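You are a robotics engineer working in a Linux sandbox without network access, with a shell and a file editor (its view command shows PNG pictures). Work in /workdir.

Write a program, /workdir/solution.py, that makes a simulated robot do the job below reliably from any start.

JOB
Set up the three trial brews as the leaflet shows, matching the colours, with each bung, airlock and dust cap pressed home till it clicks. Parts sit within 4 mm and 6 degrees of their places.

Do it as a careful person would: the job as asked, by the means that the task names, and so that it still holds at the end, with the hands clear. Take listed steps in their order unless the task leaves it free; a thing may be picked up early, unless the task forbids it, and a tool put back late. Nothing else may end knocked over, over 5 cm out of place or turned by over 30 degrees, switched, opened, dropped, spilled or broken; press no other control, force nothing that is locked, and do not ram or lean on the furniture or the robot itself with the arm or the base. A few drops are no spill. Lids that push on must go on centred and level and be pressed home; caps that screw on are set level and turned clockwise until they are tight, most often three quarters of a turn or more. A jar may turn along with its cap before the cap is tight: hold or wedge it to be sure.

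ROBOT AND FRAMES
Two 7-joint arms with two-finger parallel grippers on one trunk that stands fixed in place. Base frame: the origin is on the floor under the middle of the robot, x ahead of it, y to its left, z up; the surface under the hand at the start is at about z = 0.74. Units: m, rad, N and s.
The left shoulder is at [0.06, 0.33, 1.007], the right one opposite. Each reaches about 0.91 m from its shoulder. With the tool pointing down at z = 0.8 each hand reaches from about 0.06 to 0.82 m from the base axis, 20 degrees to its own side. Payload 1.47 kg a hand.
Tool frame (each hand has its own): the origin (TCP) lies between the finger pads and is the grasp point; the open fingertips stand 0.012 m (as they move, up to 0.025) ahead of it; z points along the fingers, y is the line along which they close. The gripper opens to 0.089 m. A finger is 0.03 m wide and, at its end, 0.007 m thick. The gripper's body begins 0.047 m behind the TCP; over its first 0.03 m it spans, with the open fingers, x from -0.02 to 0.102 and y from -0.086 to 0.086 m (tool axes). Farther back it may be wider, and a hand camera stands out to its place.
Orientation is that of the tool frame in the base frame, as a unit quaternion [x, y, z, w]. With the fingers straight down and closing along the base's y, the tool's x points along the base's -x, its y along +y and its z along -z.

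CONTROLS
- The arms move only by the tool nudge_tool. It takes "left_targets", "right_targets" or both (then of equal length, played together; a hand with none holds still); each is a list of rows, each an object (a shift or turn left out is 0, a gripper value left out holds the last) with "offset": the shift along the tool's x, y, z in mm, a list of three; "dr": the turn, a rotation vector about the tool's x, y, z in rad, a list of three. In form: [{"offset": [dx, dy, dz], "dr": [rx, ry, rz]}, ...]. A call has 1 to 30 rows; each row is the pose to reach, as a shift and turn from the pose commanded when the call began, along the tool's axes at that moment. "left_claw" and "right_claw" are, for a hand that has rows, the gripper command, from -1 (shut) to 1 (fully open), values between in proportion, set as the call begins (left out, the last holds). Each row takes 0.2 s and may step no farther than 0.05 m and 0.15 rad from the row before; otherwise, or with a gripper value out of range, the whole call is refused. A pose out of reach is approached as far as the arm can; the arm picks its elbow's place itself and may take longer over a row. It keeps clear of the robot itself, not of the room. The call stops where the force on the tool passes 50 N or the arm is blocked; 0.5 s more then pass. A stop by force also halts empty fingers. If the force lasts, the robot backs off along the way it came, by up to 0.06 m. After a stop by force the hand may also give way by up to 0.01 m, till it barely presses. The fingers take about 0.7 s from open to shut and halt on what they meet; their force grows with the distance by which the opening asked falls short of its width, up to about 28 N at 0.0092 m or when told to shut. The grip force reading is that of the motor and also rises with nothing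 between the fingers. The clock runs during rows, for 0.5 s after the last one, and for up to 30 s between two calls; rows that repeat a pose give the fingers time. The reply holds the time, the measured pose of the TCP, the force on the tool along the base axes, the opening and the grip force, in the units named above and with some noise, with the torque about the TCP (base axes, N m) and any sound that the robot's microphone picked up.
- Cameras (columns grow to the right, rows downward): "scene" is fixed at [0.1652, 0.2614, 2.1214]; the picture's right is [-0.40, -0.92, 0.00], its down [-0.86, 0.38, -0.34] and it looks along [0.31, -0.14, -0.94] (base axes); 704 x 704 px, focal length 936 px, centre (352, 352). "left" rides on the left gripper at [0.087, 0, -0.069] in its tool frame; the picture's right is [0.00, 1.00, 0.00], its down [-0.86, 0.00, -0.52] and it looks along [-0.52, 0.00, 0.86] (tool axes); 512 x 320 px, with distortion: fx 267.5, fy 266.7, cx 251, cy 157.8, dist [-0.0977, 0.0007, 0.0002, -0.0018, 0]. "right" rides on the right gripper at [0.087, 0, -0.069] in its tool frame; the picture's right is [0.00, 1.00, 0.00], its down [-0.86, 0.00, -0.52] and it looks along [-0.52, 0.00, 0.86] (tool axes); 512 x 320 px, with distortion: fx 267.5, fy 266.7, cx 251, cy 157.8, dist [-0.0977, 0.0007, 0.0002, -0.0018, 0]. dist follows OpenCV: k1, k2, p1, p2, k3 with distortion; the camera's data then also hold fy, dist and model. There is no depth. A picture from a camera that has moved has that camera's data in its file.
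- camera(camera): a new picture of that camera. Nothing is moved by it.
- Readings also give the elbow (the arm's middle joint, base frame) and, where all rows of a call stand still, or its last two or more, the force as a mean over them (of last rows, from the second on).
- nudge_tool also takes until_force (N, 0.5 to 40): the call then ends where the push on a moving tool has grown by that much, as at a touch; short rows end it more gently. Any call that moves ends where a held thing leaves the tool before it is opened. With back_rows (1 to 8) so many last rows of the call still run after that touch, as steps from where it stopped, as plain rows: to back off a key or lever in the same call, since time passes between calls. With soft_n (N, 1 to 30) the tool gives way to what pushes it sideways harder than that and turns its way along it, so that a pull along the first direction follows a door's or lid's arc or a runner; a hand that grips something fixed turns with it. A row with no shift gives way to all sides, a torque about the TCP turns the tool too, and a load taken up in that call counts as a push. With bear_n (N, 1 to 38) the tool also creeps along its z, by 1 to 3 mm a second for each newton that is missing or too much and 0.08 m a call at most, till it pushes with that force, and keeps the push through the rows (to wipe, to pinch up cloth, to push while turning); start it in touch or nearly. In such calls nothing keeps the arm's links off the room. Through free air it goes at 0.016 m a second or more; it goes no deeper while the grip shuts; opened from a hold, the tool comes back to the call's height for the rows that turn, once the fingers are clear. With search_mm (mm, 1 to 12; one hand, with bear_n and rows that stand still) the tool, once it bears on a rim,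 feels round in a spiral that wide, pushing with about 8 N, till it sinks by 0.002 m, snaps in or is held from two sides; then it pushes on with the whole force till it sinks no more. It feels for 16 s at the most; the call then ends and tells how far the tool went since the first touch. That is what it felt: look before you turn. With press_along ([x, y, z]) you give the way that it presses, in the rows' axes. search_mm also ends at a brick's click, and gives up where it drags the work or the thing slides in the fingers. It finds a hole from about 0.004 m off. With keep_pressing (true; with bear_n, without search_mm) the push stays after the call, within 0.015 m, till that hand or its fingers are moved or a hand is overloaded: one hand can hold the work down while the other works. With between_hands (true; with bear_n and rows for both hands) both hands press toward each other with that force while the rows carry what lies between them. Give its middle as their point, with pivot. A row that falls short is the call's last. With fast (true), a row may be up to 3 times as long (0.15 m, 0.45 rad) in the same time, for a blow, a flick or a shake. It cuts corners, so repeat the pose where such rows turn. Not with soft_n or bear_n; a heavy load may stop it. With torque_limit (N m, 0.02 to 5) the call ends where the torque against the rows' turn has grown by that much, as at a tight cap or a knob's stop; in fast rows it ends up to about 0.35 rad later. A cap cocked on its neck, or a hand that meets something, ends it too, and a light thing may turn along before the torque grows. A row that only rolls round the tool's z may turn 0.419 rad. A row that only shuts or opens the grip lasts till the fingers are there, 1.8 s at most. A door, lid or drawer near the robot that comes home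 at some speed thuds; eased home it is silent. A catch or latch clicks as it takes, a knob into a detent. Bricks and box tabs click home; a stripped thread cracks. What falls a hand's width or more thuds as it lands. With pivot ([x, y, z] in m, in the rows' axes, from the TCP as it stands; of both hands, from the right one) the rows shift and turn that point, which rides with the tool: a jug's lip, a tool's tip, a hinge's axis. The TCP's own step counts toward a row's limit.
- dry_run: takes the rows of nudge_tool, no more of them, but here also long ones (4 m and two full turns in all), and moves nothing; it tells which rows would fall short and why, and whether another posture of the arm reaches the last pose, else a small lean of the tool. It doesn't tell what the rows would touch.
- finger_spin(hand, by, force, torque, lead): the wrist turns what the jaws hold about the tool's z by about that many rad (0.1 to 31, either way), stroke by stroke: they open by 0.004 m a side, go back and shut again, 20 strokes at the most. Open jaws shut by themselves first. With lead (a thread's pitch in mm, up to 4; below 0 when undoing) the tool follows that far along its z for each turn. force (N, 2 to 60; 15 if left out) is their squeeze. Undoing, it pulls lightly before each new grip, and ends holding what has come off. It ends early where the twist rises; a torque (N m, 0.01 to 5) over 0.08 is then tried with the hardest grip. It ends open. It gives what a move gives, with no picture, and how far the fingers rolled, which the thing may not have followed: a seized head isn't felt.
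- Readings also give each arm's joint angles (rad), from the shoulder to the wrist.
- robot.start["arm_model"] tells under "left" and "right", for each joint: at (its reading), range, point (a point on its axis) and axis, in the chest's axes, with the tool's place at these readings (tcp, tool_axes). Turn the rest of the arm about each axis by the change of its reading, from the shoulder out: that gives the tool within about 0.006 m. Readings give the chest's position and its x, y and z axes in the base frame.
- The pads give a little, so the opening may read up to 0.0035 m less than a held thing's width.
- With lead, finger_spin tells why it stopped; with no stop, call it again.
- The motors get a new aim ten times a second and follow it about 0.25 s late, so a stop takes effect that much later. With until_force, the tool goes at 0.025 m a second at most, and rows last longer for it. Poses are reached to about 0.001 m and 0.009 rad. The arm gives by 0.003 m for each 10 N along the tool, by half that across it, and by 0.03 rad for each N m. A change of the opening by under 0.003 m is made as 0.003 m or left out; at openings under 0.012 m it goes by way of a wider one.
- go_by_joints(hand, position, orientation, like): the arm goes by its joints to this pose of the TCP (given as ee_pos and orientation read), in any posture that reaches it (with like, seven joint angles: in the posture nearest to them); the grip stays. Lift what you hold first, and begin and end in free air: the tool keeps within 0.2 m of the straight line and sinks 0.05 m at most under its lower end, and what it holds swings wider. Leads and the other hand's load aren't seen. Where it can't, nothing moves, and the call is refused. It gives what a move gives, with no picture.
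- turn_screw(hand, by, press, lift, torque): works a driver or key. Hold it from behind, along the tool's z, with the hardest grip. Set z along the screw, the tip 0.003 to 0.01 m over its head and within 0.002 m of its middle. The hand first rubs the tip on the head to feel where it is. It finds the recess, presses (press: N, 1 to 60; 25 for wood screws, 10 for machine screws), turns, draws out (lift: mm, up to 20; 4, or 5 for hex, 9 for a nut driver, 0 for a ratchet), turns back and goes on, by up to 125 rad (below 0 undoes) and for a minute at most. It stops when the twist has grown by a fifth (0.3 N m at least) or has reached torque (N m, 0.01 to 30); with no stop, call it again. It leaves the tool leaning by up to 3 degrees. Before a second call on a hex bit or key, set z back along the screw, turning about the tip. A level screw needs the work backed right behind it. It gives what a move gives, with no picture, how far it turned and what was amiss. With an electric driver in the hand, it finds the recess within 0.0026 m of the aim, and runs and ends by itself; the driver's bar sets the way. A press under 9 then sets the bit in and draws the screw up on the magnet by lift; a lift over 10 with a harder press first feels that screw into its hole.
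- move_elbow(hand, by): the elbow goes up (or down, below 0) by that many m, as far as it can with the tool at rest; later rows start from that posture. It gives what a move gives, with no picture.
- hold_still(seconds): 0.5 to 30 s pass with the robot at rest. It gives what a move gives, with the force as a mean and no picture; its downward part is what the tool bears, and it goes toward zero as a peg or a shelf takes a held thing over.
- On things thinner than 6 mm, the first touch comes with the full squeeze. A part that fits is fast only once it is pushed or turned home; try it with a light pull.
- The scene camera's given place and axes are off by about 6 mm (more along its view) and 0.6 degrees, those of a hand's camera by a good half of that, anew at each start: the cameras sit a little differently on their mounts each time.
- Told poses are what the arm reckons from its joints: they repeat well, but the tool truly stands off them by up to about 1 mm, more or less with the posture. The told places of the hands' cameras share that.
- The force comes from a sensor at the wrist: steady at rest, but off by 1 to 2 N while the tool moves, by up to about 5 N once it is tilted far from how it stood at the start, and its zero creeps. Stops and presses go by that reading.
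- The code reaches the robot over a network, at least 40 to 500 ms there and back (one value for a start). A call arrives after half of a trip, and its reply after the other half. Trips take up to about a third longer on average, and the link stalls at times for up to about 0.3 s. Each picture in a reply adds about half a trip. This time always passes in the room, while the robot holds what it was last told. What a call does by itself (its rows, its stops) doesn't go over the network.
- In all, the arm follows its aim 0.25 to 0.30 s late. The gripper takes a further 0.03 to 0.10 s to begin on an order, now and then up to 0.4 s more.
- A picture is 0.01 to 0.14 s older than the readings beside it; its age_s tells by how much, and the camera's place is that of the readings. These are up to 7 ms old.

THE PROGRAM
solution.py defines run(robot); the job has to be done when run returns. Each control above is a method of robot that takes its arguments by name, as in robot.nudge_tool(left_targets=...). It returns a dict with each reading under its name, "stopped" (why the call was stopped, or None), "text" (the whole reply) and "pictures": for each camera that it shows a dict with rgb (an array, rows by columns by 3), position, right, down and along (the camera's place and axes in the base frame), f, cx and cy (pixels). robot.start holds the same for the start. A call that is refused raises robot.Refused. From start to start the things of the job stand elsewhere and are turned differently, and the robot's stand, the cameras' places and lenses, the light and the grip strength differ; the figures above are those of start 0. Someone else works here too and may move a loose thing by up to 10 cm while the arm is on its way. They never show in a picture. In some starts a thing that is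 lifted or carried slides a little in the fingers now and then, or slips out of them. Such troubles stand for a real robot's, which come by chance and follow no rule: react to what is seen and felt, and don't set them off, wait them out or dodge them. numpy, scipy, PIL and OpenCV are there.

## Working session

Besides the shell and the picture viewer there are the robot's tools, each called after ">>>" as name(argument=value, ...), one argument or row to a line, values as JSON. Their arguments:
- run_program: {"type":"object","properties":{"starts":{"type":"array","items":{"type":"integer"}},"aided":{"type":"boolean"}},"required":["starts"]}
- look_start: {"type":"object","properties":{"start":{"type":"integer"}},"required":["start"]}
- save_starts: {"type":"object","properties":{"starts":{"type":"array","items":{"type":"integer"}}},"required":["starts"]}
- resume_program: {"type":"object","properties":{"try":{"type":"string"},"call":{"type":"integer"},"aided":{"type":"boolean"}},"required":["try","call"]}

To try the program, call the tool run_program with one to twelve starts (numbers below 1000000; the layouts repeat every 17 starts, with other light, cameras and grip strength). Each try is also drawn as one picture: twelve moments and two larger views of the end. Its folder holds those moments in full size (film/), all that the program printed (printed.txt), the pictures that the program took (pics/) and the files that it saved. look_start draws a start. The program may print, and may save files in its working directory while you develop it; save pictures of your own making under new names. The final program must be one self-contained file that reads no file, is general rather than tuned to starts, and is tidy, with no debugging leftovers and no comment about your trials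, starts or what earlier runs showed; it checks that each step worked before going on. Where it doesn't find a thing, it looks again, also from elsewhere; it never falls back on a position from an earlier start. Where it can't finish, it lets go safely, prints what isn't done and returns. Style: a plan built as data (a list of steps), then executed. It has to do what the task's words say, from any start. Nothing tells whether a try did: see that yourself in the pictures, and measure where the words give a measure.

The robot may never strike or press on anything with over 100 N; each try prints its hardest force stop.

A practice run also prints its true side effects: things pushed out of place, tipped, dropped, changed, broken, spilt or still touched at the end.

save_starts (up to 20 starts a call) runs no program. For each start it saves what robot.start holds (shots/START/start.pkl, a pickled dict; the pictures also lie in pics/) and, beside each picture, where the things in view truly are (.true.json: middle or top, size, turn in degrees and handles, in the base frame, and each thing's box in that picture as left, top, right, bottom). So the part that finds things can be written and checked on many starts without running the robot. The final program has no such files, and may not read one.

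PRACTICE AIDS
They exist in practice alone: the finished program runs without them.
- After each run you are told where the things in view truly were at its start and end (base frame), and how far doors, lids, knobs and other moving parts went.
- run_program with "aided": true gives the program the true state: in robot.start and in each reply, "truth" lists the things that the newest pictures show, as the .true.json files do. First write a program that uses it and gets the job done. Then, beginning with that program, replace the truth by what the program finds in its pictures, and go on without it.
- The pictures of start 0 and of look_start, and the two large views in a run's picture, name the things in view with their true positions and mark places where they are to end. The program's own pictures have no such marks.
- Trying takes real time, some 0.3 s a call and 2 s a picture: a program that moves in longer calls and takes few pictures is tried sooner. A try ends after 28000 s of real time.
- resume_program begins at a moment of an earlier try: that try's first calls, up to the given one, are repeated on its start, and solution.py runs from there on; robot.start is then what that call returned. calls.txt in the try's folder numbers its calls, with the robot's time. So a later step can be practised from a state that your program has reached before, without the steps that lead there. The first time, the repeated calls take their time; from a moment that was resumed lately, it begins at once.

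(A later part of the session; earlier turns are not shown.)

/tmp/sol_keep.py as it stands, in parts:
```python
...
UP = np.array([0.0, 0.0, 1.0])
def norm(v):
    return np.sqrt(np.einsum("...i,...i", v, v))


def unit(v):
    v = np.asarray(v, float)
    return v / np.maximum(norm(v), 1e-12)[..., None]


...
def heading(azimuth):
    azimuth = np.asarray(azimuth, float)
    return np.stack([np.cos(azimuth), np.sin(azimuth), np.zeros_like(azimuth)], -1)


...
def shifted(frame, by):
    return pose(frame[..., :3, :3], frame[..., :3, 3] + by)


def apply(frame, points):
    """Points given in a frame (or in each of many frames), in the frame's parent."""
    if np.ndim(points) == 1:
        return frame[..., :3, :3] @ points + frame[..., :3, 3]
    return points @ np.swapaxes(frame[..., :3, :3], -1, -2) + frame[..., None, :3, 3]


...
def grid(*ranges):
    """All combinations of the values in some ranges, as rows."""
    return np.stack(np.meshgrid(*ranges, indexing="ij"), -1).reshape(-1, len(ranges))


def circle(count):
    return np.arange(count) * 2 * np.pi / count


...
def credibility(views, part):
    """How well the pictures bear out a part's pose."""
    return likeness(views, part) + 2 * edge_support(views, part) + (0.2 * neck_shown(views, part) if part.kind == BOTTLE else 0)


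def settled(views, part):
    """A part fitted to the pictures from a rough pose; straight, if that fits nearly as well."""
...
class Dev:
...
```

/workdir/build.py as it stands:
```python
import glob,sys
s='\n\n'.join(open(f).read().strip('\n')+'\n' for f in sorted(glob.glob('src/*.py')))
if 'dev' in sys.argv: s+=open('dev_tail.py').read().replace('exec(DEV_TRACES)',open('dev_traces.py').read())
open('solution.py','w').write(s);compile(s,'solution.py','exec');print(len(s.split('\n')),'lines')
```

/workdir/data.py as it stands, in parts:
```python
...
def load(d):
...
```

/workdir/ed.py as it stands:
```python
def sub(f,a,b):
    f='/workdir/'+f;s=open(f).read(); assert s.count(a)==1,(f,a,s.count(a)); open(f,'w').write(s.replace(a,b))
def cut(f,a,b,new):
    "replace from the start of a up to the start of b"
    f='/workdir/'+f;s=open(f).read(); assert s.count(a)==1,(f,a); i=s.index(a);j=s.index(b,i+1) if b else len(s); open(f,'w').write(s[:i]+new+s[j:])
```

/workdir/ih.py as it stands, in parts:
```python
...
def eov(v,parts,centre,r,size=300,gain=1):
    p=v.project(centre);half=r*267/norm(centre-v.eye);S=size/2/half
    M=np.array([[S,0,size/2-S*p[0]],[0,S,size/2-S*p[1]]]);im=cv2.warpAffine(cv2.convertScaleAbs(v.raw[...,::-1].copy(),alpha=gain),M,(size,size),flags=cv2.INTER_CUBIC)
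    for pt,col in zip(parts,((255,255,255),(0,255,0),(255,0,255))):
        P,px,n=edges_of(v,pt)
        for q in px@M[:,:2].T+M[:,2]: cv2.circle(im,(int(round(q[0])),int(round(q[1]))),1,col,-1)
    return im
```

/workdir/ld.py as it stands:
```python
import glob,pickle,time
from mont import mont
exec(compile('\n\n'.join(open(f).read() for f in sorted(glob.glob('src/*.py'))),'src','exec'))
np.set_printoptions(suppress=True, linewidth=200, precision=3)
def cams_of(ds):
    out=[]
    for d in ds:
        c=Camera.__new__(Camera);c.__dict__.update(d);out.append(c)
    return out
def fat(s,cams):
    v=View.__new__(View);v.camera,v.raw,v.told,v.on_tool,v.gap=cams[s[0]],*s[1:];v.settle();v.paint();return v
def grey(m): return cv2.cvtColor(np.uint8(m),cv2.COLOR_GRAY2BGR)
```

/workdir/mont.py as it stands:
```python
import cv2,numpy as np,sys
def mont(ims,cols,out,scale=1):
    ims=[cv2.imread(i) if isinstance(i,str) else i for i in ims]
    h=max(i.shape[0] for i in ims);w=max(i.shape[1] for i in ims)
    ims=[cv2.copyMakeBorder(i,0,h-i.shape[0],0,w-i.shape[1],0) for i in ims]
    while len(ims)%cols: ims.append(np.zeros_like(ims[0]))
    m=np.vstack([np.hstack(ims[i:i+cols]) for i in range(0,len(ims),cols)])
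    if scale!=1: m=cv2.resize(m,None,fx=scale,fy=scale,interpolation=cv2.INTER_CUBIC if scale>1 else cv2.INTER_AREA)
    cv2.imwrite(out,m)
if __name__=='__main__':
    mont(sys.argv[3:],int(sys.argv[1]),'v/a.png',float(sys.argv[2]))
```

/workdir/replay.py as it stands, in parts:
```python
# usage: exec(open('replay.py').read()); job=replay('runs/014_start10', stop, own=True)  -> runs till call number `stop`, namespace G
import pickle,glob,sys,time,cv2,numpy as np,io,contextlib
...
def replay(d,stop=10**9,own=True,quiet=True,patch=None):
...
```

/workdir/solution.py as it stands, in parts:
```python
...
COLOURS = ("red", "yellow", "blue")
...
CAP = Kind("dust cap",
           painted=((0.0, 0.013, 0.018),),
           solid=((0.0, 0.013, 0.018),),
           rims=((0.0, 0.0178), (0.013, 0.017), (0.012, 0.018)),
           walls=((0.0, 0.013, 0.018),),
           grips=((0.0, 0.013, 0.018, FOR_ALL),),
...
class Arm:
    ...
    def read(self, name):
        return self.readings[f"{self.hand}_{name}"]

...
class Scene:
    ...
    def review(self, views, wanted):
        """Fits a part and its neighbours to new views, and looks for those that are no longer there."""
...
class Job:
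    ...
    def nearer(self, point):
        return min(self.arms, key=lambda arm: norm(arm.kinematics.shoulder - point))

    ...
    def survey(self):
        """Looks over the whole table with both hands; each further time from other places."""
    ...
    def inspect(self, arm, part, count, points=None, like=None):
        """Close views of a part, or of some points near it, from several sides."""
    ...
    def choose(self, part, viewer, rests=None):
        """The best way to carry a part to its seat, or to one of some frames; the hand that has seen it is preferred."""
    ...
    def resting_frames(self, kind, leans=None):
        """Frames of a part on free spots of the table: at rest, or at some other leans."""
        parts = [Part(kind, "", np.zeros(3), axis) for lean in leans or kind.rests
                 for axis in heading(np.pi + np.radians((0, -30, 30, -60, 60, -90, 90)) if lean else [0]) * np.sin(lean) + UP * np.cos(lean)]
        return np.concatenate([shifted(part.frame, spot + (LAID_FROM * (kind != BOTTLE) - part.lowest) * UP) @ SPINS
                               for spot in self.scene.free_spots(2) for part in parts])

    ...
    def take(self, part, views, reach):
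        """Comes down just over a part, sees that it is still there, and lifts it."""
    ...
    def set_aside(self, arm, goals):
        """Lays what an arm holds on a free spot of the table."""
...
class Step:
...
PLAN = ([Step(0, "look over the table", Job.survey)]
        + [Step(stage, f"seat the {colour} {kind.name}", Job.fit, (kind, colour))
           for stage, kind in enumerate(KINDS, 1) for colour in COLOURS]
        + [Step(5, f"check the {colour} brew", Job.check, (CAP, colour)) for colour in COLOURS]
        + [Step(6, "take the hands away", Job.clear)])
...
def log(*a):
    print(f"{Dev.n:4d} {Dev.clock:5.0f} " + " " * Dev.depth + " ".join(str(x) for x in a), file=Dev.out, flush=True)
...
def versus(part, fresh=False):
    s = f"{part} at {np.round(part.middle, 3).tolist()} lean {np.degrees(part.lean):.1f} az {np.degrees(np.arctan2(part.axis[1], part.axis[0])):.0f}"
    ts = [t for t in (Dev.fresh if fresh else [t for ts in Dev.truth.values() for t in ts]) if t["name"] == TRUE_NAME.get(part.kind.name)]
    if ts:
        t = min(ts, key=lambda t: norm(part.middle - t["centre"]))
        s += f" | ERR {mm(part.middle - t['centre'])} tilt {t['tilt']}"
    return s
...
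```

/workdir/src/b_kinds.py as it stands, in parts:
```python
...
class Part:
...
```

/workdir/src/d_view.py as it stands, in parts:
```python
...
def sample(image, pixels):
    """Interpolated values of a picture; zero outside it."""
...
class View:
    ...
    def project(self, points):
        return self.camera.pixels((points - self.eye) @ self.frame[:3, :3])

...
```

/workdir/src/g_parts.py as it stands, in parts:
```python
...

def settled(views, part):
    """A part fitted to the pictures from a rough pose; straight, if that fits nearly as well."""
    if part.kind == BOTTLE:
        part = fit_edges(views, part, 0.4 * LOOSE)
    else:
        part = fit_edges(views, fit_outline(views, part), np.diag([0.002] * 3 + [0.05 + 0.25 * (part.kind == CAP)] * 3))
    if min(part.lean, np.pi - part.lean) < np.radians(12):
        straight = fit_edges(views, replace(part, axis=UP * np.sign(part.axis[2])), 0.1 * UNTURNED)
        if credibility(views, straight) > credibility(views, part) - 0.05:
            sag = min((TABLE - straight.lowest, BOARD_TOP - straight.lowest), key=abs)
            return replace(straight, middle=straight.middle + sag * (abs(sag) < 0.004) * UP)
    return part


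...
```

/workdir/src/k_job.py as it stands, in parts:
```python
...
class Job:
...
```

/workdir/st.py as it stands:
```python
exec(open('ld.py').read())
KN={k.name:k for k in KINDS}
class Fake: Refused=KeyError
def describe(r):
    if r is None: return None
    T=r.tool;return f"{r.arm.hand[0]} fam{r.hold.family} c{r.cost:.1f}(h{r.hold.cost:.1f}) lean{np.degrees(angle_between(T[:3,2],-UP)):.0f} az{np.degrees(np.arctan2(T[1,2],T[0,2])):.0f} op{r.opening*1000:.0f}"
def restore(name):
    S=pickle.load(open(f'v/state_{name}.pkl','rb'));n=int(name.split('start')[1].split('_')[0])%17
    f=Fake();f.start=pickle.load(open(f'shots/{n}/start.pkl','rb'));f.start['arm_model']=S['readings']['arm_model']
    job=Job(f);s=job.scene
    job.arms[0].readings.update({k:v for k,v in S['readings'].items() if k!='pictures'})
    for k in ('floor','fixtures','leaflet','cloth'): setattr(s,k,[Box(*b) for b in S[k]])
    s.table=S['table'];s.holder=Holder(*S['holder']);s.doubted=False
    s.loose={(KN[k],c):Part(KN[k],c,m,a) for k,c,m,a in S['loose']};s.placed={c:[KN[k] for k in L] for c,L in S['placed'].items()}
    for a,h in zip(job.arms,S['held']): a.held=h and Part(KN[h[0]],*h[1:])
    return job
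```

```bash
cd /workdir && grep -B8 -A8 "blocked" runs/023_start13/log.txt | cut -c1-200; sed -n '/^27[89] /p;/^28[0-9] /p' runs/023_start13/calls.log | cut -c1-220; grep -B3 -A8 "left the tool" runs/023_start26/log.txt | cut -c1-200;  sed -n '/^30[4-9] /p;/^31[0-2] /p;/^66[0-7] /p' runs/023_start26/calls.log | cut -c1-220
```

```text
 248   345  = prepare blue bung at [0.638, -0.235, 0.764] lean 0.0 az 0 | ERR [0.4, -1.5, 0.0] tilt 0 cred 1.70  0.3 r fam(0.014, 30, 1) c1.1(h0.8) lean30 az120 op46
 259   358  = look_past blue bung at [0.64, -0.235, 0.838] lean 3.4 az 123 | ERR [1.8, -1.5, 0.4] tilt 1 in hand [-14.9, 1.2, 29.0] [ 0.546  0.    -0.838] gap 0.0263
 259   358  = take gap 0.0263 in hand [-14.9, 1.2, 29.0] [ 0.546  0.    -0.838]
 259   358  = replan r fam() c0.2(h0.0) lean33 az60 op47
 263   363  = look_past blue bung at [0.746, 0.004, 0.894] lean 0.0 az -123 | ERR [0.5, -1.7, 0.3] tilt 3 in hand [-14.8, 1.2, 29.0] [ 0.545  0.    -0.838] gap 0.0263
 267   367  = look_past blue bung at [0.596, 0.045, 0.929] lean 0.2 az -34 | ERR [0.6, -2.1, 0.4] tilt 3 in hand [-14.9, 1.1, 29.0] [ 0.545 -0.    -0.838] gap 0.0263
 267   367  = fit_brew blue bottle at [0.713, 0.07, 0.822] lean 0.1 az 72 | ERR [0.5, -1.2, 0.5] tilt 0 cred 0.85
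 273   375  = probe 4.0 off [0.8, 0.1] F [0.3, -0.3, 1.1]
 286   386  ! stopped in row 1 (right hand): the arm was blocked; the commanded pose is now the measured one 
 287   387  = push off [0.2, 0.2, -4.5] F [-1.0, -0.8, 2.5] clicked False
 289   388  = look_past blue bung at [0.712, 0.066, 0.885] lean 2.0 az 74 | ERR [-1.4, -4.8, -7.7] tilt 4 in hand [-17.7, 0.9, 26.2] [ 0.58  -0.    -0.814] gap 0.031
 291   391 press blue bung
 302   404  = fit_brew blue bottle at [0.713, 0.071, 0.822] lean 0.1 az 4 | ERR [-0.1, -0.0, 0.5] tilt 0 cred 1.01
 302   404  = examine blue bung at [0.713, 0.07, 0.893] lean 4.6 az -127 | ERR [-0.4, -0.9, -0.5] tilt 4
 314   419  !  snap
 315   420  = push off [2.3, 1.6, 0.6] F [1.5, 0.4, 3.7] clicked True
 316   422 place yellow airlock
278 379.0 nudge_tool right 1 [-2.5, -0.5, 3.1] {} -> [0.7111, 0.0674, 0.9269] F[-2.2, -1.7, 15.6] M[-0.02, 0.18, 0.12] gap 0.031  
279 379.8 nudge_tool right 1 [-2.6, -0.3, 3.1] {} -> [0.711, 0.0679, 0.9265] F[-2.6, -1.5, 18.4] M[-0.04, 0.16, 0.12] gap 0.031  
280 380.7 nudge_tool right 1 [-2.8, -0.2, 2.9] {} -> [0.7112, 0.0675, 0.9262] F[-3.0, -1.5, 21.3] M[0.07, 0.21, 0.06] gap 0.031  
281 381.5 nudge_tool right 1 [-2.7, -0.5, 3.0] {} -> [0.7112, 0.0673, 0.9255] F[-2.8, -1.8, 24.4] M[0.05, 0.17, 0.13] gap 0.031  
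282 382.3 nudge_tool right 1 [-2.7, -0.5, 3.0] {} -> [0.7111, 0.0674, 0.9234] F[-1.0, -0.3, 24.8] M[0.05, 0.11, 0.14] gap 0.031  
283 383.2 nudge_tool right 1 [-2.2, -0.2, 3.4] {} -> [0.7109, 0.0677, 0.9198] F[-1.4, -0.5, 25.3] M[0.05, 0.13, 0.12] gap 0.031  
284 384.0 nudge_tool right 1 [-2.3, -0.1, 3.3] {} -> [0.711, 0.0676, 0.9171] F[-0.5, 0.3, 25.8] M[0.09, 0.15, 0.15] gap 0.031  
285 385.0 nudge_tool right 1 [-2.0, -0.0, 3.5] {} -> [0.7113, 0.0676, 0.9168] F[-2.7, -1.0, 30.4] M[0.02, 0.15, 0.12] gap 0.031  
286 386.3 nudge_tool right 1 [-2.7, -0.5, 3.0] {} -> [0.7114, 0.0678, 0.9169] F[-1.2, -1.1, 2.4] M[-0.06, 0.19, 0.08] gap 0.031 stopped in row 1 (right hand): the arm was blocked; the commanded pose is now the measured o
287 387.1 nudge_tool right 1 [0.0, 0.0, 0.0] {} -> [0.711, 0.0677, 0.9169] F[-1.0, -0.8, 2.5] M[-0.03, 0.12, 0.06] gap 0.031  
 294   409  = examine blue bung at [0.567, -0.092, 0.893] lean 0.1 az -50 | ERR [0.1, 0.2, 0.1] tilt 0
 307   426  !  snap
 308   427  = push off [1.7, 0.4, 0.1] F [1.0, -0.6, 4.8] clicked True
 309   428  ! stopped in row 3 (right hand): the held thing left the tool; the commanded pose is now the measured one 
 310   428 place red airlock
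 319   441  = prepare red airlock at [0.819, -0.267, 0.756] lean 92.0 az -89 | ERR [0.2, 1.5, 1.2] tilt 91 cred 1.19 DETOUR 0.9 r fam('ends', 1) c1.7(h1.3) lean30 az4 op88
 332   459  = look_past red airlock at [0.82, -0.266, 0.83] lean 91.7 az -89 | ERR [-0.5, 0.9, 1.4] tilt 91 in hand [-8.6, 0.0, 12.5] [0. 1. 0.] gap 0.0716
 332   459  = take gap 0.0716 in hand [-8.6, 0.0, 12.5] [0. 1. 0.]
 332   459  set_aside 
 332   459   = replan r fam() c0.1(h0.0) lean30 az180 op89
 347   478  = prepare red airlock at [0.448, -0.25, 0.756] lean 90.9 az -90 | ERR [-0.0, 0.4, 1.8] tilt 90 cred 1.44  0.2 r fam(0.024, 75, 1) c0.6(h0.5) lean16 az90 op46
 360   493  = look_past red airlock at [0.447, -0.249, 0.831] lean 88.9 az -90 | ERR [0.1, 1.3, 0.9] tilt 90 in hand [-9.0, 0.4, 20.8] [ 0.957  0.    -0.289] gap 0.03
--
 652   861  = fit_brew blue bottle at [0.568, -0.092, 0.822] lean 0.1 az 66 | ERR [-0.3, -0.3, 0.5] tilt 0 cred 1.00
 652   861  = examine blue dust cap at [0.568, -0.092, 0.955] lean 0.3 az 99 | ERR [0.0, -0.3, 0.4] tilt 0
 663   876  !  snap
 664   877  ! stopped in row 1 (right hand): the held thing left the tool; the commanded pose is now the measured one 
 664   877  = push off [-2.3, 1.4, 0.0] F [-0.4, -0.4, 0.8] clicked True
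 665   879 check red
 679   896  = fit_brew red bottle at [0.736, -0.028, 0.822] lean 0.1 az -49 | ERR [0.9, 0.2, 0.5] tilt 0 cred 0.97
 679   896  = examine red dust cap at [0.736, -0.028, 0.953] lean 0.9 az -137 | ERR [0.9, -0.3, -0.5] tilt 0
 679   896 check yellow
 690   910  = fit_brew yellow bottle at [0.652, -0.06, 0.822] lean 0.1 az -67 | ERR [0.8, 0.0, 0.5] tilt 0 cred 1.08
 690   910  = examine yellow dust cap at [0.652, -0.06, 0.954] lean 0.8 az -155 | ERR [0.7, -0.5, -0.2] tilt 0
 690   910 check blue
304 423.1 nudge_tool right 1 [-0.8, 0.3, 4.0] {} -> [0.5685, -0.0921, 0.9324] F[-2.6, -2.4, 16.2] M[-0.08, 0.08, -0.01] gap 0.0224  
305 423.9 nudge_tool right 1 [-0.9, 0.6, 4.0] {} -> [0.5684, -0.0918, 0.9322] F[-3.3, -2.5, 21.4] M[-0.01, 0.12, -0.02] gap 0.0224  
306 424.8 nudge_tool right 1 [-1.1, 0.8, 4.0] {} -> [0.5689, -0.0919, 0.9318] F[-3.1, -2.4, 25.0] M[-0.07, 0.11, -0.01] gap 0.0228  
307 425.7 nudge_tool right 1 [-1.3, 0.7, 4.0] {} -> [0.5686, -0.0918, 0.9278] F[-0.9, -0.5, 24.7] M[0.03, 0.06, -0.01] gap 0.0228  snap
308 426.6 nudge_tool right 1 [3.6, -2.5, -16.3] {} -> [0.5689, -0.0915, 0.9282] F[1.0, -0.6, 4.8] M[0.08, -0.04, 0.0] gap 0.022  
309 427.6 nudge_tool right 3 [-1.0, 0.6, -75.0] {} -> [0.567, -0.0918, 0.9762] F[-0.4, -0.3, 0.3] M[0.03, -0.07, -0.02] gap 0.022 stopped in row 3 (right hand): the held thing left the tool; the commanded pose is now the
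310 428.4 nudge_tool right 1 [1.4, -0.0, -27.0] {} -> [0.5694, -0.0917, 1.0026] F[0.4, -0.3, -0.5] M[0.04, 0.03, -0.01] gap 0.022  
311 431.9 go_by_joints right   {} -> [0.7312, -0.2925, 0.8713] F[0.1, -0.2, 0.0] M[0.03, -0.03, -0.01] gap 0.022  
660 872.3 nudge_tool right 1 [-0.2, -0.3, 4.0] {} -> [0.5684, -0.092, 0.9868] F[-1.9, -0.8, 11.1] M[-0.03, 0.07, 0.02] gap 0.022  
661 873.3 nudge_tool right 1 [-0.3, -0.7, 4.0] {} -> [0.5685, -0.0918, 0.9867] F[-1.3, -1.3, 15.8] M[-0.05, 0.11, 0.03] gap 0.0224  
662 874.2 nudge_tool right 1 [-0.6, -0.5, 4.0] {} -> [0.5686, -0.0919, 0.9865] F[-2.1, -0.8, 21.1] M[-0.01, 0.16, 0.02] gap 0.0228  
663 875.7 nudge_tool right 1 [-0.4, -0.9, 4.0] {} -> [0.5669, -0.0915, 0.9854] F[-3.4, -1.1, 24.1] M[-0.03, 0.23, 0.06] gap 0.0188  snap
664 877.2 nudge_tool right 1 [1.5, 0.8, -15.6] {} -> [0.5657, -0.0909, 0.9861] F[-0.4, -0.4, 0.8] M[0.06, 0.01, 0.01] gap 0.0216 stopped in row 1 (right hand): the held thing left the tool; the commanded pose is now the 
665 878.6 nudge_tool right 3 [-0.6, -1.2, -75.0] {} -> [0.5659, -0.091, 1.0606] F[-0.6, -0.4, 0.1] M[0.04, -0.09, 0.01] gap 0.0216  
666 880.1 go_by_joints right   {} -> [0.6912, -0.1332, 1.064] F[-0.3, -0.5, -0.5] M[0.06, -0.1, 0.03] gap 0.0216  
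667 881.3 go_by_joints right   {} -> [0.733, -0.1468, 0.9976] F[0.1, 0.1, -0.2] M[-0.04, -0.04, 0.01] gap 0.0216  
```

```bash
cd /workdir && cat > exp4_tail.py <<'E'

def flip(job):
    for colour in COLOURS:
        with contextlib.suppress(Trouble):
            part = job.scene.loose[CAP, colour]
            rests = job.resting_frames(CAP, (np.radians(118),))
            carry = job.choose(part, None, rests)
            log("flip", colour, carry.cost, describe(carry.pick))
            if not carry.pick: continue
            views = job.inspect(carry.pick.arm, part, 3); job.scene.review(views, part); part = job.scene.loose[CAP, colour]
            carry = job.choose(part, carry.pick.arm, rests)
            if not carry.pick: continue
            job.take(part, views, carry.pick)
            job.set_aside(carry.pick.arm, rests)
    log("FLIPPED")
    job.survey()
    for colour in COLOURS:
        if (CAP, colour) in job.scene.loose:
            part = job.scene.loose[CAP, colour]
            log("CLOSE", versus(part))
            job.inspect(job.nearer(part.middle), part, 4)
    log("LOOKED")
PLAN[1:] = [Step(1, "flip", flip)]
E
python3 build.py dev && cat exp4_tail.py >> solution.py && cat > p2.py <<'E'
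exec(open('st.py').read())
job=restore('023_start3_475')
for c in COLOURS:
    carry=job.choose(job.scene.loose[CAP,c],None,job.resting_frames(CAP,(np.radians(118),)));print(carry.cost,describe(carry.pick))
E
python3 p2.py
```

```text
2195 lines
inf None
inf None
inf None
```

```bash
cd /workdir && cat > p2.py <<'E'
exec(open('st.py').read())
job=restore('023_start3_475')
for a,h in ((105,0.0),(110,0.02),(120,0.03),(135,0.04)):
  for c in COLOURS:
    carry=job.choose(job.scene.loose[CAP,c],None,shifted(job.resting_frames(CAP,(np.radians(a),)),h*UP));print(a,h,carry.cost,describe(carry.pick))
E
python3 p2.py
```

```text
105 0.0 inf None
105 0.0 inf None
105 0.0 inf None
110 0.02 2.411317917864058 r fam(0.0, 60, 1) c2.2(h1.2) lean60 az0 op52
110 0.02 2.4742139557674285 r fam(0.0, 60, 1) c2.2(h1.2) lean60 az0 op52
110 0.02 2.8090972732720667 r fam(0.0, 60, 1) c2.6(h1.2) lean60 az30 op52
120 0.03 3.3728386417123772 r fam(0.0, 45, -1) c2.2(h1.2) lean45 az30 op52
120 0.03 2.9419095642280126 r fam(0.0, 45, -1) c1.8(h1.2) lean45 az45 op52
120 0.03 inf None
135 0.04 inf None
135 0.04 inf None
135 0.04 inf None
```

```bash
cd /workdir && sed -i 's/rests = job.resting_frames(CAP, (np.radians(118),))/rests = shifted(job.resting_frames(CAP, (np.radians(117),)), 0.028 * UP)/' exp4_tail.py && python3 build.py dev && cat exp4_tail.py >> solution.py
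```

```text
2195 lines
```

>>> run_program(
  starts=[0,5,12,15],
  aided=true,
)

```text
start 0: the program ran to its end; ended at 379 s after 209 calls; force stops 0; side effects: none; picture: runs/024_start0/film.png
truly, at the start (base frame, m): bottle holder middle [0.663, -0.006, 0.76], turned 9.0 degrees; trial bottle middle [0.757, 0.4, 0.817], turned -141.0 degrees; trial bottle middle [0.722, 0.252, 0.817], turned 59.0 degrees; trial bottle middle [0.463, 0.372, 0.769], turned 110.0 degrees; bored bung middle [0.762, -0.127, 0.754], turned -54.0 degrees; airlock middle [0.729, -0.202, 0.788], turned 81.0 degrees; dust cap middle [0.616, -0.339, 0.756], turned 104.0 degrees; bored bung middle [0.587, -0.123, 0.755], turned 179.0 degrees; airlock middle [0.844, -0.195, 0.754], turned -177.0 degrees; dust cap middle [0.673, -0.332, 0.756], turned -90.0 degrees; bored bung middle [0.55, -0.276, 0.755], turned -81.0 degrees; airlock middle [0.695, -0.258, 0.765], turned -138.0 degrees; dust cap middle [0.673, -0.188, 0.756], turned -90.0 degrees; bottle board middle [0.689, 0.339, 0.745], turned -75.0 degrees
truly, at the end (base frame, m):

start 5: the program ran to its end; ended at 377 s after 228 calls; force stops 0; side effects: none; picture: runs/024_start5/film.png
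truly, at the start (base frame, m): bottle holder middle [0.617, -0.102, 0.76], turned 103.0 degrees; trial bottle middle [0.599, 0.279, 0.817], turned 8.0 degrees; trial bottle middle [0.578, 0.115, 0.817], turned -165.0 degrees; trial bottle middle [0.473, 0.238, 0.817], turned 174.0 degrees; bored bung middle [0.473, -0.487, 0.764], turned -119.0 degrees; airlock middle [0.723, -0.335, 0.755], turned -3.0 degrees; dust cap middle [0.571, -0.395, 0.756], turned -91.0 degrees; bored bung middle [0.468, -0.313, 0.764], turned 36.0 degrees; airlock middle [0.651, -0.397, 0.788], turned -91.0 degrees; dust cap middle [0.538, -0.483, 0.756], turned -134.0 degrees; bored bung middle [0.514, -0.378, 0.764], turned 149.0 degrees; airlock middle [0.646, -0.538, 0.755], turned -84.0 degrees; dust cap middle [0.575, -0.291, 0.756], turned 97.0 degrees; bottle board middle [0.545, 0.191, 0.745], turned -97.0 degrees; airlock board middle [0.576, -0.395, 0.756], turned -91.0 degrees
truly, at the end (base frame, m):

start 12: the program ran to its end; ended at 251 s after 150 calls; force stops 0; side effects: none; picture: runs/024_start12/film.png
truly, at the start (base frame, m): bottle holder middle [0.434, 0.002, 0.76], turned -161.0 degrees; trial bottle middle [0.611, 0.381, 0.817], turned -14.0 degrees; trial bottle middle [0.488, 0.244, 0.817], turned 25.0 degrees; trial bottle middle [0.353, 0.414, 0.769], turned -90.0 degrees; bored bung middle [0.476, -0.395, 0.755], turned 18.0 degrees; airlock middle [0.68, -0.027, 0.755], turned 89.0 degrees; dust cap middle [0.597, -0.265, 0.756], turned -168.0 degrees; bored bung middle [0.473, -0.168, 0.764], turned -137.0 degrees; airlock middle [0.495, -0.315, 0.765], turned 14.0 degrees; dust cap middle [0.573, -0.332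, 0.756], turned -90.0 degrees; bored bung middle [0.477, -0.261, 0.764], turned -108.0 degrees; airlock middle [0.651, -0.368, 0.787], turned -130.0 degrees; dust cap middle [0.573, -0.188, 0.756], turned -90.0 degrees; airlock board middle [0.578, -0.26, 0.756], turned -90.0 degrees; trial brew leaflet middle [0.827, -0.249, 0.873], turned -92.0 degrees; bottle board middle [0.568, 0.34, 0.745], turned -90.0 degrees
truly, at the end (base frame, m): bottle holder middle [0.434, 0.002, 0.76], turned -161.0 degrees; trial bottle middle [0.611, 0.381, 0.817], turned -14.0 degrees; trial bottle middle [0.488, 0.244, 0.817], turned 25.0 degrees; trial bottle middle [0.353, 0.414, 0.769], turned -90.0 degrees; bored bung middle [0.476, -0.395, 0.755], turned 18.0 degrees; airlock middle [0.68, -0.027, 0.755], turned 89.0 degrees; dust cap middle [0.597, -0.265, 0.756], turned -168.0 degrees; bored bung middle [0.473, -0.168, 0.764], turned -137.0 degrees; airlock middle [0.497, -0.318, 0.764], turned -62.0 degrees; dust cap middle [0.573, -0.332, 0.756], turned -90.0 degrees; bored bung middle [0.477, -0.261, 0.764], turned -108.0 degrees; airlock middle [0.684, -0.46, 0.755], turned -169.0 degrees; dust cap middle [0.311, 0.188, 0.746], turned 144.0 degrees; bottle board middle [0.568, 0.34, 0.745], turned -90.0 degrees

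start 15: the program ran to its end; ended at 316 s after 195 calls; force stops 0; side effects: none; picture: runs/024_start15/film.png
truly, at the start (base frame, m): bottle holder middle [0.587, 0.041, 0.76], turned 173.0 degrees; trial bottle middle [0.6, 0.258, 0.817], turned -90.0 degrees; trial bottle middle [0.526, 0.181, 0.817], turned -25.0 degrees; trial bottle middle [0.477, 0.3, 0.817], turned 180.0 degrees; bored bung middle [0.467, -0.341, 0.764], turned 115.0 degrees; airlock middle [0.688, -0.102, 0.754], turned -93.0 degrees; dust cap middle [0.535, -0.314, 0.756], turned 79.0 degrees; bored bung middle [0.465, -0.194, 0.764], turned 21.0 degrees; airlock middle [0.459, -0.259, 0.765], turned 22.0 degrees; dust cap middle [0.488, -0.409, 0.754], turned -177.0 degrees; bored bung middle [0.555, -0.379, 0.764], turned 3.0 degrees; airlock middle [0.721, -0.401, 0.755], turned 178.0 degrees; dust cap middle [0.566, -0.247, 0.756], turned 36.0 degrees; bottle board middle [0.534, 0.267, 0.745], turned -116.0 degrees; airlock board middle [0.555, -0.298, 0.756], turned -94.0 degrees
truly, at the end (base frame, m):
```

```bash
cd /workdir && for s in 0 5 12 15; do echo == $s; cut -c1-210 runs/024_start$s/log.txt | grep -v "look_past\|replan"; done; cat pv.py
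```

```text
== 0
   0     0 survey 
  40    64 = survey missing [] cam [[-0.7, -0.0, -4.9, 2.6, -2.2, -4.9], [4.3, 1.4, 11.6, 1.1, -7.3, -0.9]]
  40    64 flip red 3.09092045587163 r fam(0.0, 45, -1) c2.3(h1.2) lean45 az45 op52
  62   130 = take gap 0.0363 in hand [13.2, -0.0, 21.8] [-0.713 -0.    -0.702]
  62   130 set_aside 
  69   147 flip yellow 2.9735677702293337 r fam(0.0, 45, -1) c2.0(h1.2) lean45 az45 op52
  92   181 = take gap 0.0351 in hand [12.9, 0.0, 22.0] [-0.712 -0.    -0.702]
  92   181 set_aside 
  98   194 flip blue 4.026618585256429 r fam(0.0, 45, -1) c3.3(h1.2) lean45 az-15 op52
 123   230 = take gap 0.0351 in hand [14.2, -0.9, 21.2] [-0.765  0.    -0.644]
 123   230 set_aside 
 131   247 FLIPPED
 131   247 survey 
 168   305 = survey missing [] cam [[-0.7, -0.0, -4.9, 2.6, -2.2, -4.9], [4.3, 1.4, 11.6, 1.1, -7.3, -0.9]]
 168   305 CLOSE red dust cap at [0.424, 0.205, 0.746] lean 0.0 az 0 | ERR [-0.4, -0.5, 0.5] tilt 180
 180   344 CLOSE yellow dust cap at [0.407, -0.22, 0.746] lean 0.0 az 0 | ERR [2.3, 21.8, -32.5] tilt 116
 194   364 CLOSE blue dust cap at [0.394, -0.081, 0.746] lean 0.0 az 0 | ERR [-67.2, 106.0, -66.5] tilt 54
 206   378 LOOKED
 206   378 END cpu 72 MB 291
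== 5
   0     0 survey 
  40    56 = survey missing [] cam [[1.4, 4.7, -5.6, -6.9, 4.6, -6.1], [1.2, 3.2, 2.3, -1.1, -3.5, -4.9]]
  40    56 flip red 4.639935732443755 r fam(0.0, 45, -1) c3.6(h1.2) lean45 az0 op52
  63   118 = take gap 0.0364 in hand [13.1, 0.4, 22.7] [-0.718 -0.    -0.696]
  63   118 set_aside 
  72   133 flip yellow 3.8072846751481677 r fam(0.0, 45, -1) c2.5(h1.2) lean45 az0 op52
  97   167 = take gap 0.0351 in hand [12.7, 0.8, 22.8] [-0.683 -0.    -0.731]
  97   167 set_aside 
 103   181 flip blue 3.68506916505821 l fam(0.0, 45, -1) c2.4(h1.2) lean45 az-30 op52
 132   224 = take gap 0.0360 in hand [11.5, 0.2, 21.5] [-0.716 -0.    -0.698]
 132   224 set_aside 
 138   239 FLIPPED
 138   239 survey 
 178   296 = survey missing [] cam [[1.4, 4.7, -5.6, -6.9, 4.6, -6.1], [1.2, 3.2, 2.3, -1.1, -3.5, -4.9]]
 178   296 CLOSE red dust cap at [0.435, -0.153, 0.746] lean 0.0 az 0 | ERR [1.0, -0.2, 0.5] tilt 180
 191   329 CLOSE yellow dust cap at [0.343, 0.317, 0.746] lean 0.0 az 0 | ERR [-1.3, -1.0, 0.5] tilt 180
 212   356 CLOSE blue dust cap at [0.321, 0.164, 0.746] lean 0.0 az 0 | ERR [-5.0, -12.5, -31.5] tilt 117
 227   376 LOOKED
 227   376 END cpu 62 MB 290
== 12
   0     0 survey 
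  42    59 = survey missing [] cam [[2.8, 2.7, 4.0, 0.6, 7.1, -4.9], [-2.3, -1.9, 0.9, -0.6, 5.5, -2.1]]
  42    59 flip red inf None
  42    59 flip yellow inf None
  42    59 flip blue 3.261582383427476 l fam(0.0, 45, -1) c1.8(h1.2) lean45 az-90 op52
  64   115 = take gap 0.0351 in hand [11.7, -0.0, 21.0] [-0.712 -0.    -0.702]
  64   115 set_aside 
  71   130 FLIPPED
  71   130 survey 
 109   181 = survey missing [] cam [[2.8, 2.7, 4.0, 0.6, 7.1, -4.9], [-2.3, -1.9, 0.9, -0.6, 5.5, -2.1]]
 109   181 CLOSE red dust cap at [0.6, -0.265, 0.756] lean 0.0 az 0 | ERR [2.7, 0.1, 0.5] tilt 0
 122   221 CLOSE yellow dust cap at [0.576, -0.332, 0.756] lean 0.0 az 0 | ERR [3.1, 0.1, 0.5] tilt 0
 134   233 CLOSE blue dust cap at [0.311, 0.186, 0.746] lean 0.0 az 0 | ERR [0.3, -1.6, 0.5] tilt 180
 150   251 LOOKED
 150   251 END cpu 65 MB 286
== 15
   0     0 survey 
  40    57 = survey missing [] cam [[0.3, 0.7, -5.2, -1.9, -3.8, -5.3], [-1.1, 0.3, 1.6, 1.1, -1.8, -6.8]]
  40    57 flip red 3.1697310938062753 r fam(0.0, 45, -1) c1.7(h1.2) lean45 az105 op52
  58   109 TROUBLE in take : the red dust cap is no longer where it was
  58   109 flip yellow 2.834989048837831 r fam(0.0, 45, -1) c1.4(h1.0) lean18 az-95 op52
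  78   134 = take gap 0.0360 in hand [12.7, 0.1, 16.4] [-0.729  0.    -0.684]
  78   134 set_aside 
  83   144 flip blue 3.1637024207088356 r fam(0.0, 45, -1) c1.9(h1.2) lean45 az-60 op52
 105   172 = take gap 0.0360 in hand [12.6, 0.1, 21.9] [-0.711  0.    -0.703]
 105   172 set_aside 
 111   183 FLIPPED
 111   183 survey 
 152   237 = survey missing [] cam [[0.3, 0.7, -5.2, -1.9, -3.8, -5.3], [-1.1, 0.3, 1.6, 1.1, -1.8, -6.8]]
 152   237 CLOSE red dust cap at [0.535, -0.313, 0.756] lean 0.0 az 0 | ERR [0.5, 1.3, 0.5] tilt 0
 165   277 CLOSE yellow dust cap at [0.323, -0.263, 0.746] lean 0.0 az 0 | ERR [0.8, 1.5, 0.5] tilt 180
 180   296 CLOSE blue dust cap at [0.318, -0.389, 0.746] lean 0.0 az 0 | ERR [3.2, -24.4, -31.5] tilt 117
 195   316 LOOKED
 195   316 END cpu 72 MB 294
# python3 pv.py run n0 n1 cols scale : montage of the pictures taken in my calls n0..n1
import sys,glob,pickle,cv2
from mont import mont
d='runs/'+sys.argv[1];n0,n1=int(sys.argv[2]),int(sys.argv[3])
files=sorted(glob.glob(d+'/pics/*.png'),key=lambda f:int(f.split('/')[-1].split('_')[0]))[3:]
f=open(d+'/rec.pkl','rb');pickle.load(f);n=0;ims=[]
while True:
    try: nm,k,r=pickle.load(f)
    except Exception: break
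    if isinstance(r,str): continue
    n+=1
    for h in r['pictures']:
        fn=files.pop(0)
        if n0<=n<=n1:
            im=cv2.imread(fn);cv2.putText(im,str(n),(5,20),0,0.6,(255,255,255),2);ims.append(im);print(n,fn)
mont(ims,int(sys.argv[4]),'v/a.png',float(sys.argv[5]))
```

```bash
cd /workdir && cat > dump2.py <<'E'
# close views of caps from the flip experiment and from ordinary runs -> v/caps_*.pkl
exec(open('replay.py').read())
d=sys.argv[1];OUT=[]
def patch():
    inner=Job.inspect
    def inspect(s,arm,part,count,*a,**k):
        views=inner(s,arm,part,count,*a,**k)
        if part.kind==CAP and not arm.held:
            OUT.append((Dev.n,part.colour,part.middle,part.axis,count,[(s.arms.index(arm),v.raw,v.told,v.on_tool,v.gap) for v in views]))
        return views
    Job.inspect=inspect
job=replay('runs/'+d,own=True,patch=patch)
pickle.dump((OUT,[{k:v for k,v in a.camera.__dict__.items()} for a in job.arms]),open(f'v/caps_{d}.pkl','wb'))
E
(for d in 024_start0 024_start5 023_start13 023_start26; do OMP_NUM_THREADS=1 python3 dump2.py $d; done & for d in 024_start12 024_start15 023_start8 023_start14; do OMP_NUM_THREADS=1 python3 dump2.py $d; done; wait); cat > c1.py <<'E'
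exec(open('ih.py').read())
def caps():
    for f in sorted(glob.glob('v/caps_*.pkl')):
        O,C=pickle.load(open(f,'rb'));cams=cams_of(C)
        for n,c,m,a,count,vs in O:
            yield f[7:-4],n,Part(CAP,c,m,a),[fat(s,cams) for s in vs],m[2]<0.749 and count==4
if __name__=='__main__':
    rows=[]
    for d,n,p,vs,flipped in caps():
        if d.startswith('024') and len(vs)==4:
            rows.append(np.hstack([eov(v,[],p.middle,0.03,150) for v in vs]));print(d,n,p,flipped)
    cv2.imwrite('v/a.png',np.hstack([np.vstack(rows[i:i+4]) for i in (0,4,8)]))
E
python3 c1.py
```

```text
024_start0 180 red dust cap True
024_start0 194 yellow dust cap True
024_start0 206 blue dust cap True
024_start12 122 red dust cap False
024_start12 134 yellow dust cap False
024_start12 150 blue dust cap True
024_start15 165 red dust cap False
024_start15 180 yellow dust cap True
024_start15 195 blue dust cap True
024_start5 191 red dust cap True
024_start5 212 yellow dust cap True
024_start5 227 blue dust cap True
```

View /workdir/v/a.png

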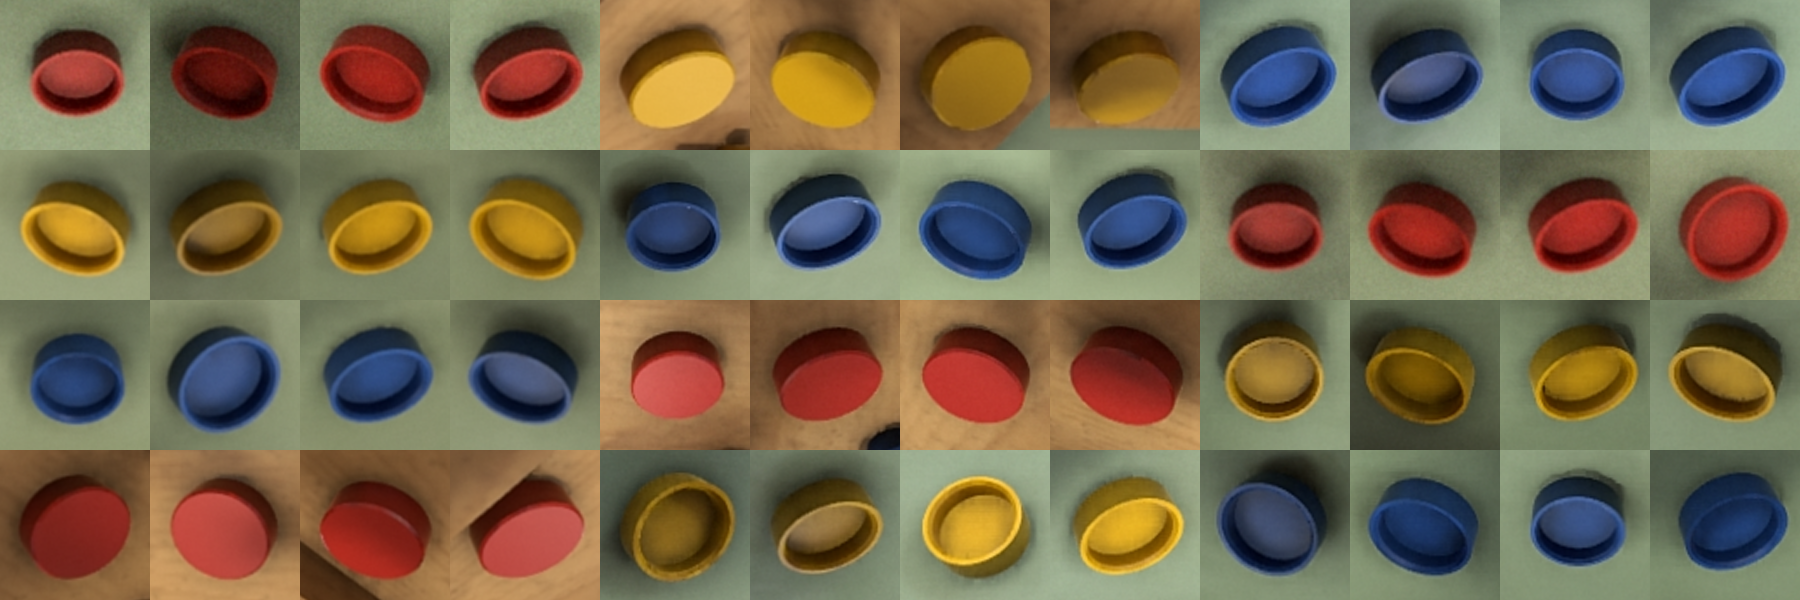

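```bash
cd /workdir && cat > c2.py <<'E'
__name__='x';exec(open('c1.py').read())
for d,n,p,vs,flipped in caps():
    p=settled(vs,p);out=[]
    face=grid(np.arange(-0.012,0.013,0.002),np.arange(-0.012,0.013,0.002),[0]);face=face[norm(face)<0.0125]
    for v in vs:
        facing=unit(v.eye-p.middle)@p.axis
        px=v.project(apply(p.frame,face+(facing>0)*CAP.height*UP));e=sample(v.edges,px)[:,(0,2)].sum(1)/10000
        out.append(f"{e.mean():.2f}/{np.percentile(e,85):.2f}({facing:.1f})")
    print(d,n,p.colour,'FLIP' if flipped else '    ',round(np.degrees(p.lean)),round(credibility(vs,p),2),round(credibility(vs,replace(p,axis=-p.axis)),2),*out)
E
python3 c2.py
```

```text
023_start13 458 yellow      25 1.57 1.53 0.12/0.16(0.5) 0.10/0.14(1.0) 0.10/0.13(0.5)
023_start13 499 red      0 1.41 1.59 0.13/0.17(0.8) 0.11/0.15(0.7) 0.17/0.21(0.7)
023_start13 542 blue      0 1.53 1.62 0.24/0.31(0.9) 0.23/0.29(0.6) 0.16/0.21(0.9)
023_start14 515 blue      30 1.71 1.62 0.10/0.14(0.5) 0.11/0.15(0.7) 0.14/0.18(0.9)
023_start14 562 red      0 1.79 1.84 0.15/0.20(0.8) 0.11/0.14(0.7) 0.17/0.24(0.7)
023_start14 602 yellow      0 1.64 1.63 0.12/0.16(0.8) 0.08/0.12(0.9) 0.15/0.19(0.7)
023_start26 516 red      0 1.45 1.51 0.16/0.20(0.7) 0.13/0.18(0.7) 0.17/0.23(0.7)
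023_start26 559 yellow      0 1.4 1.43 0.16/0.20(0.8) 0.12/0.16(0.7) 0.22/0.27(0.7)
023_start26 605 blue      0 1.48 1.53 0.15/0.21(0.8) 0.11/0.15(0.7) 0.17/0.23(0.7)
023_start8 566 red      0 1.43 1.44 0.10/0.13(0.7) 0.08/0.11(0.7) 0.16/0.22(0.7)
023_start8 610 yellow      0 1.23 1.24 0.12/0.15(0.8) 0.07/0.10(0.7) 0.23/0.31(0.7)
023_start8 652 blue      0 1.3 1.34 0.11/0.15(0.8) 0.07/0.10(0.7) 0.17/0.24(0.7)
024_start0 50 red      0 1.5 1.53 0.13/0.17(0.8) 0.09/0.13(0.8) 0.16/0.23(0.7)
024_start0 80 yellow      0 1.55 1.53 0.09/0.12(0.9) 0.10/0.13(0.8) 0.18/0.23(0.8)
024_start0 110 blue      0 1.51 1.54 0.11/0.14(0.8) 0.08/0.10(0.7) 0.12/0.16(0.8)
024_start0 180 red FLIP 0 1.57 1.58 0.49/0.79(0.7) 0.51/0.66(0.7) 0.46/0.76(0.7) 0.49/0.78(0.7)
024_start0 194 yellow FLIP 0 1.2 1.26 0.43/0.71(0.7) 0.48/0.72(0.7) 0.36/0.62(0.7) 0.34/0.55(0.7)
024_start0 206 blue FLIP 0 1.23 1.34 0.38/0.63(0.8) 0.39/0.61(0.8) 0.40/0.67(0.7) 0.46/0.74(0.7)
024_start12 51 blue      0 1.66 1.73 0.16/0.21(0.8) 0.12/0.17(0.9) 0.16/0.22(0.7)
024_start12 122 red      0 1.25 1.39 0.11/0.14(0.8) 0.10/0.15(0.8) 0.20/0.25(0.7) 0.08/0.10(0.6)
024_start12 134 yellow      0 1.16 1.33 0.05/0.07(0.6) 0.15/0.25(0.7) 0.11/0.13(0.8) 0.20/0.30(0.7)
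024_start12 150 blue FLIP 0 1.43 1.62 0.41/0.64(0.8) 0.50/0.76(0.7) 0.37/0.57(0.7) 0.42/0.72(0.7)
024_start15 50 red      0 1.79 1.92 0.13/0.17(0.7) 0.15/0.19(0.6) 0.12/0.15(0.7)
024_start15 67 yellow      28 1.67 1.59 0.11/0.14(0.9) 0.16/0.25(0.3) 0.11/0.14(0.6)
024_start15 93 blue      0 1.55 1.61 0.10/0.13(0.8) 0.09/0.12(0.8) 0.09/0.12(0.7)
024_start15 165 red      0 1.63 1.78 0.14/0.18(0.7) 0.15/0.20(0.6) 0.12/0.16(0.7) 0.25/0.32(0.7)
024_start15 180 yellow FLIP 0 1.35 1.4 0.41/0.58(0.8) 0.49/0.67(0.6) 0.37/0.64(0.8) 0.35/0.62(0.7)
024_start15 195 blue FLIP 0 1.45 1.65 0.41/0.66(0.7) 0.49/0.74(0.6) 0.37/0.69(0.8) 0.43/0.69(0.7)
024_start5 50 red      0 1.3 1.41 0.27/0.33(0.8) 0.26/0.34(0.9) 0.31/0.39(0.7)
024_start5 83 yellow      0 1.26 1.39 0.16/0.22(0.9) 0.23/0.31(0.7) 0.26/0.32(0.7)
024_start5 120 blue      0 1.61 1.4 0.09/0.13(0.9) 0.10/0.13(0.8) 0.19/0.28(0.7)
024_start5 191 red FLIP 0 1.06 1.12 0.45/0.71(0.7) 0.41/0.71(0.7) 0.41/0.72(0.7) 0.32/0.41(0.9)
024_start5 212 yellow FLIP 0 1.48 1.5 0.38/0.58(0.8) 0.43/0.57(0.7) 0.43/0.70(0.7) 0.45/0.77(0.7)
024_start5 227 blue FLIP 0 1.54 1.54 0.41/0.62(0.8) 0.42/0.62(0.7) 0.41/0.74(0.7) 0.45/0.71(0.7)
```

```bash
cd /workdir && python3 - <<'E'
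from ed import *
sub('src/g_parts.py','''def settled(views, part):''','''def faced(views, cap):
    """A cap, turned over if its top shows the edges of a hollow or its foot shows none."""
    face, verdict = (heading(circle(16))[:, None] * np.arange(0.003, 0.013, 0.0015)[:, None]).reshape(-1, 3), 0
    for view in views:
        facing = unit(view.eye - cap.middle) @ cap.axis
        pixels = view.project(apply(cap.frame, face + (facing > 0) * CAP.height * UP))
        if abs(facing) > 0.4 and sample(view.open, pixels).min() > 0.9:
            grain, edges = np.percentile(sample(view.edges, pixels)[:, ::2].sum(1) / 10000, (25, 85))
            verdict += np.sign(facing) * (edges - grain - 0.22) / norm(view.eye - cap.middle) ** 2
    return replace(cap, axis=-cap.axis) if verdict > 0 else cap


def settled(views, part):''')
E
cat > c2.py <<'E'
__name__='x';exec(open('c1.py').read())
for d,n,p,vs,flipped in caps():
    p=settled(vs,p);out=[]
    face=(heading(circle(16))[:, None] * np.arange(0.003, 0.013, 0.0015)[:, None]).reshape(-1, 3)
    for v in vs:
        facing=unit(v.eye-p.middle)@p.axis
        px=v.project(apply(p.frame,face+(facing>0)*CAP.height*UP));e=sample(v.edges,px)[:,(0,2)].sum(1)/10000
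        out.append(f"{np.percentile(e,85)-np.percentile(e,25):.2f}")
    print(d,n,p.colour,'FLIP' if flipped else '    ',round(np.degrees(faced(vs,p).lean)),*out)
E
python3 c2.py
```

```text
023_start13 458 yellow      25 0.08 0.06 0.05
023_start13 499 red      0 0.06 0.06 0.07
023_start13 542 blue      0 0.12 0.10 0.09
023_start14 515 blue      30 0.06 0.06 0.06
023_start14 562 red      0 0.08 0.05 0.09
023_start14 602 yellow      0 0.06 0.06 0.06
023_start26 516 red      0 0.08 0.09 0.10
023_start26 559 yellow      0 0.08 0.07 0.08
023_start26 605 blue      0 0.09 0.07 0.11
023_start8 566 red      0 0.04 0.04 0.09
023_start8 610 yellow      0 0.06 0.05 0.13
023_start8 652 blue      0 0.05 0.04 0.11
024_start0 50 red      0 0.07 0.05 0.13
024_start0 80 yellow      0 0.06 0.06 0.08
024_start0 110 blue      0 0.05 0.05 0.08
024_start0 180 red FLIP 180 0.41 0.25 0.44 0.50
024_start0 194 yellow FLIP 180 0.49 0.36 0.38 0.33
024_start0 206 blue FLIP 180 0.27 0.40 0.50 0.47
024_start12 51 blue      0 0.08 0.08 0.12
024_start12 122 red      0 0.05 0.07 0.10 0.04
024_start12 134 yellow      0 0.04 0.15 0.04 0.19
024_start12 150 blue FLIP 180 0.38 0.34 0.37 0.50
024_start15 50 red      0 0.07 0.07 0.07
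024_start15 67 yellow      28 0.07 0.11 0.07
024_start15 93 blue      0 0.06 0.04 0.05
024_start15 165 red      0 0.07 0.08 0.07 0.12
024_start15 180 yellow FLIP 180 0.33 0.30 0.44 0.42
024_start15 195 blue FLIP 180 0.45 0.37 0.39 0.47
024_start5 50 red      0 0.10 0.13 0.14
024_start5 83 yellow      0 0.08 0.13 0.10
024_start5 120 blue      0 0.05 0.05 0.15
024_start5 191 red FLIP 180 0.34 0.34 0.36 0.17
024_start5 212 yellow FLIP 180 0.33 0.26 0.41 0.44
024_start5 227 blue FLIP 180 0.36 0.33 0.43 0.38
```

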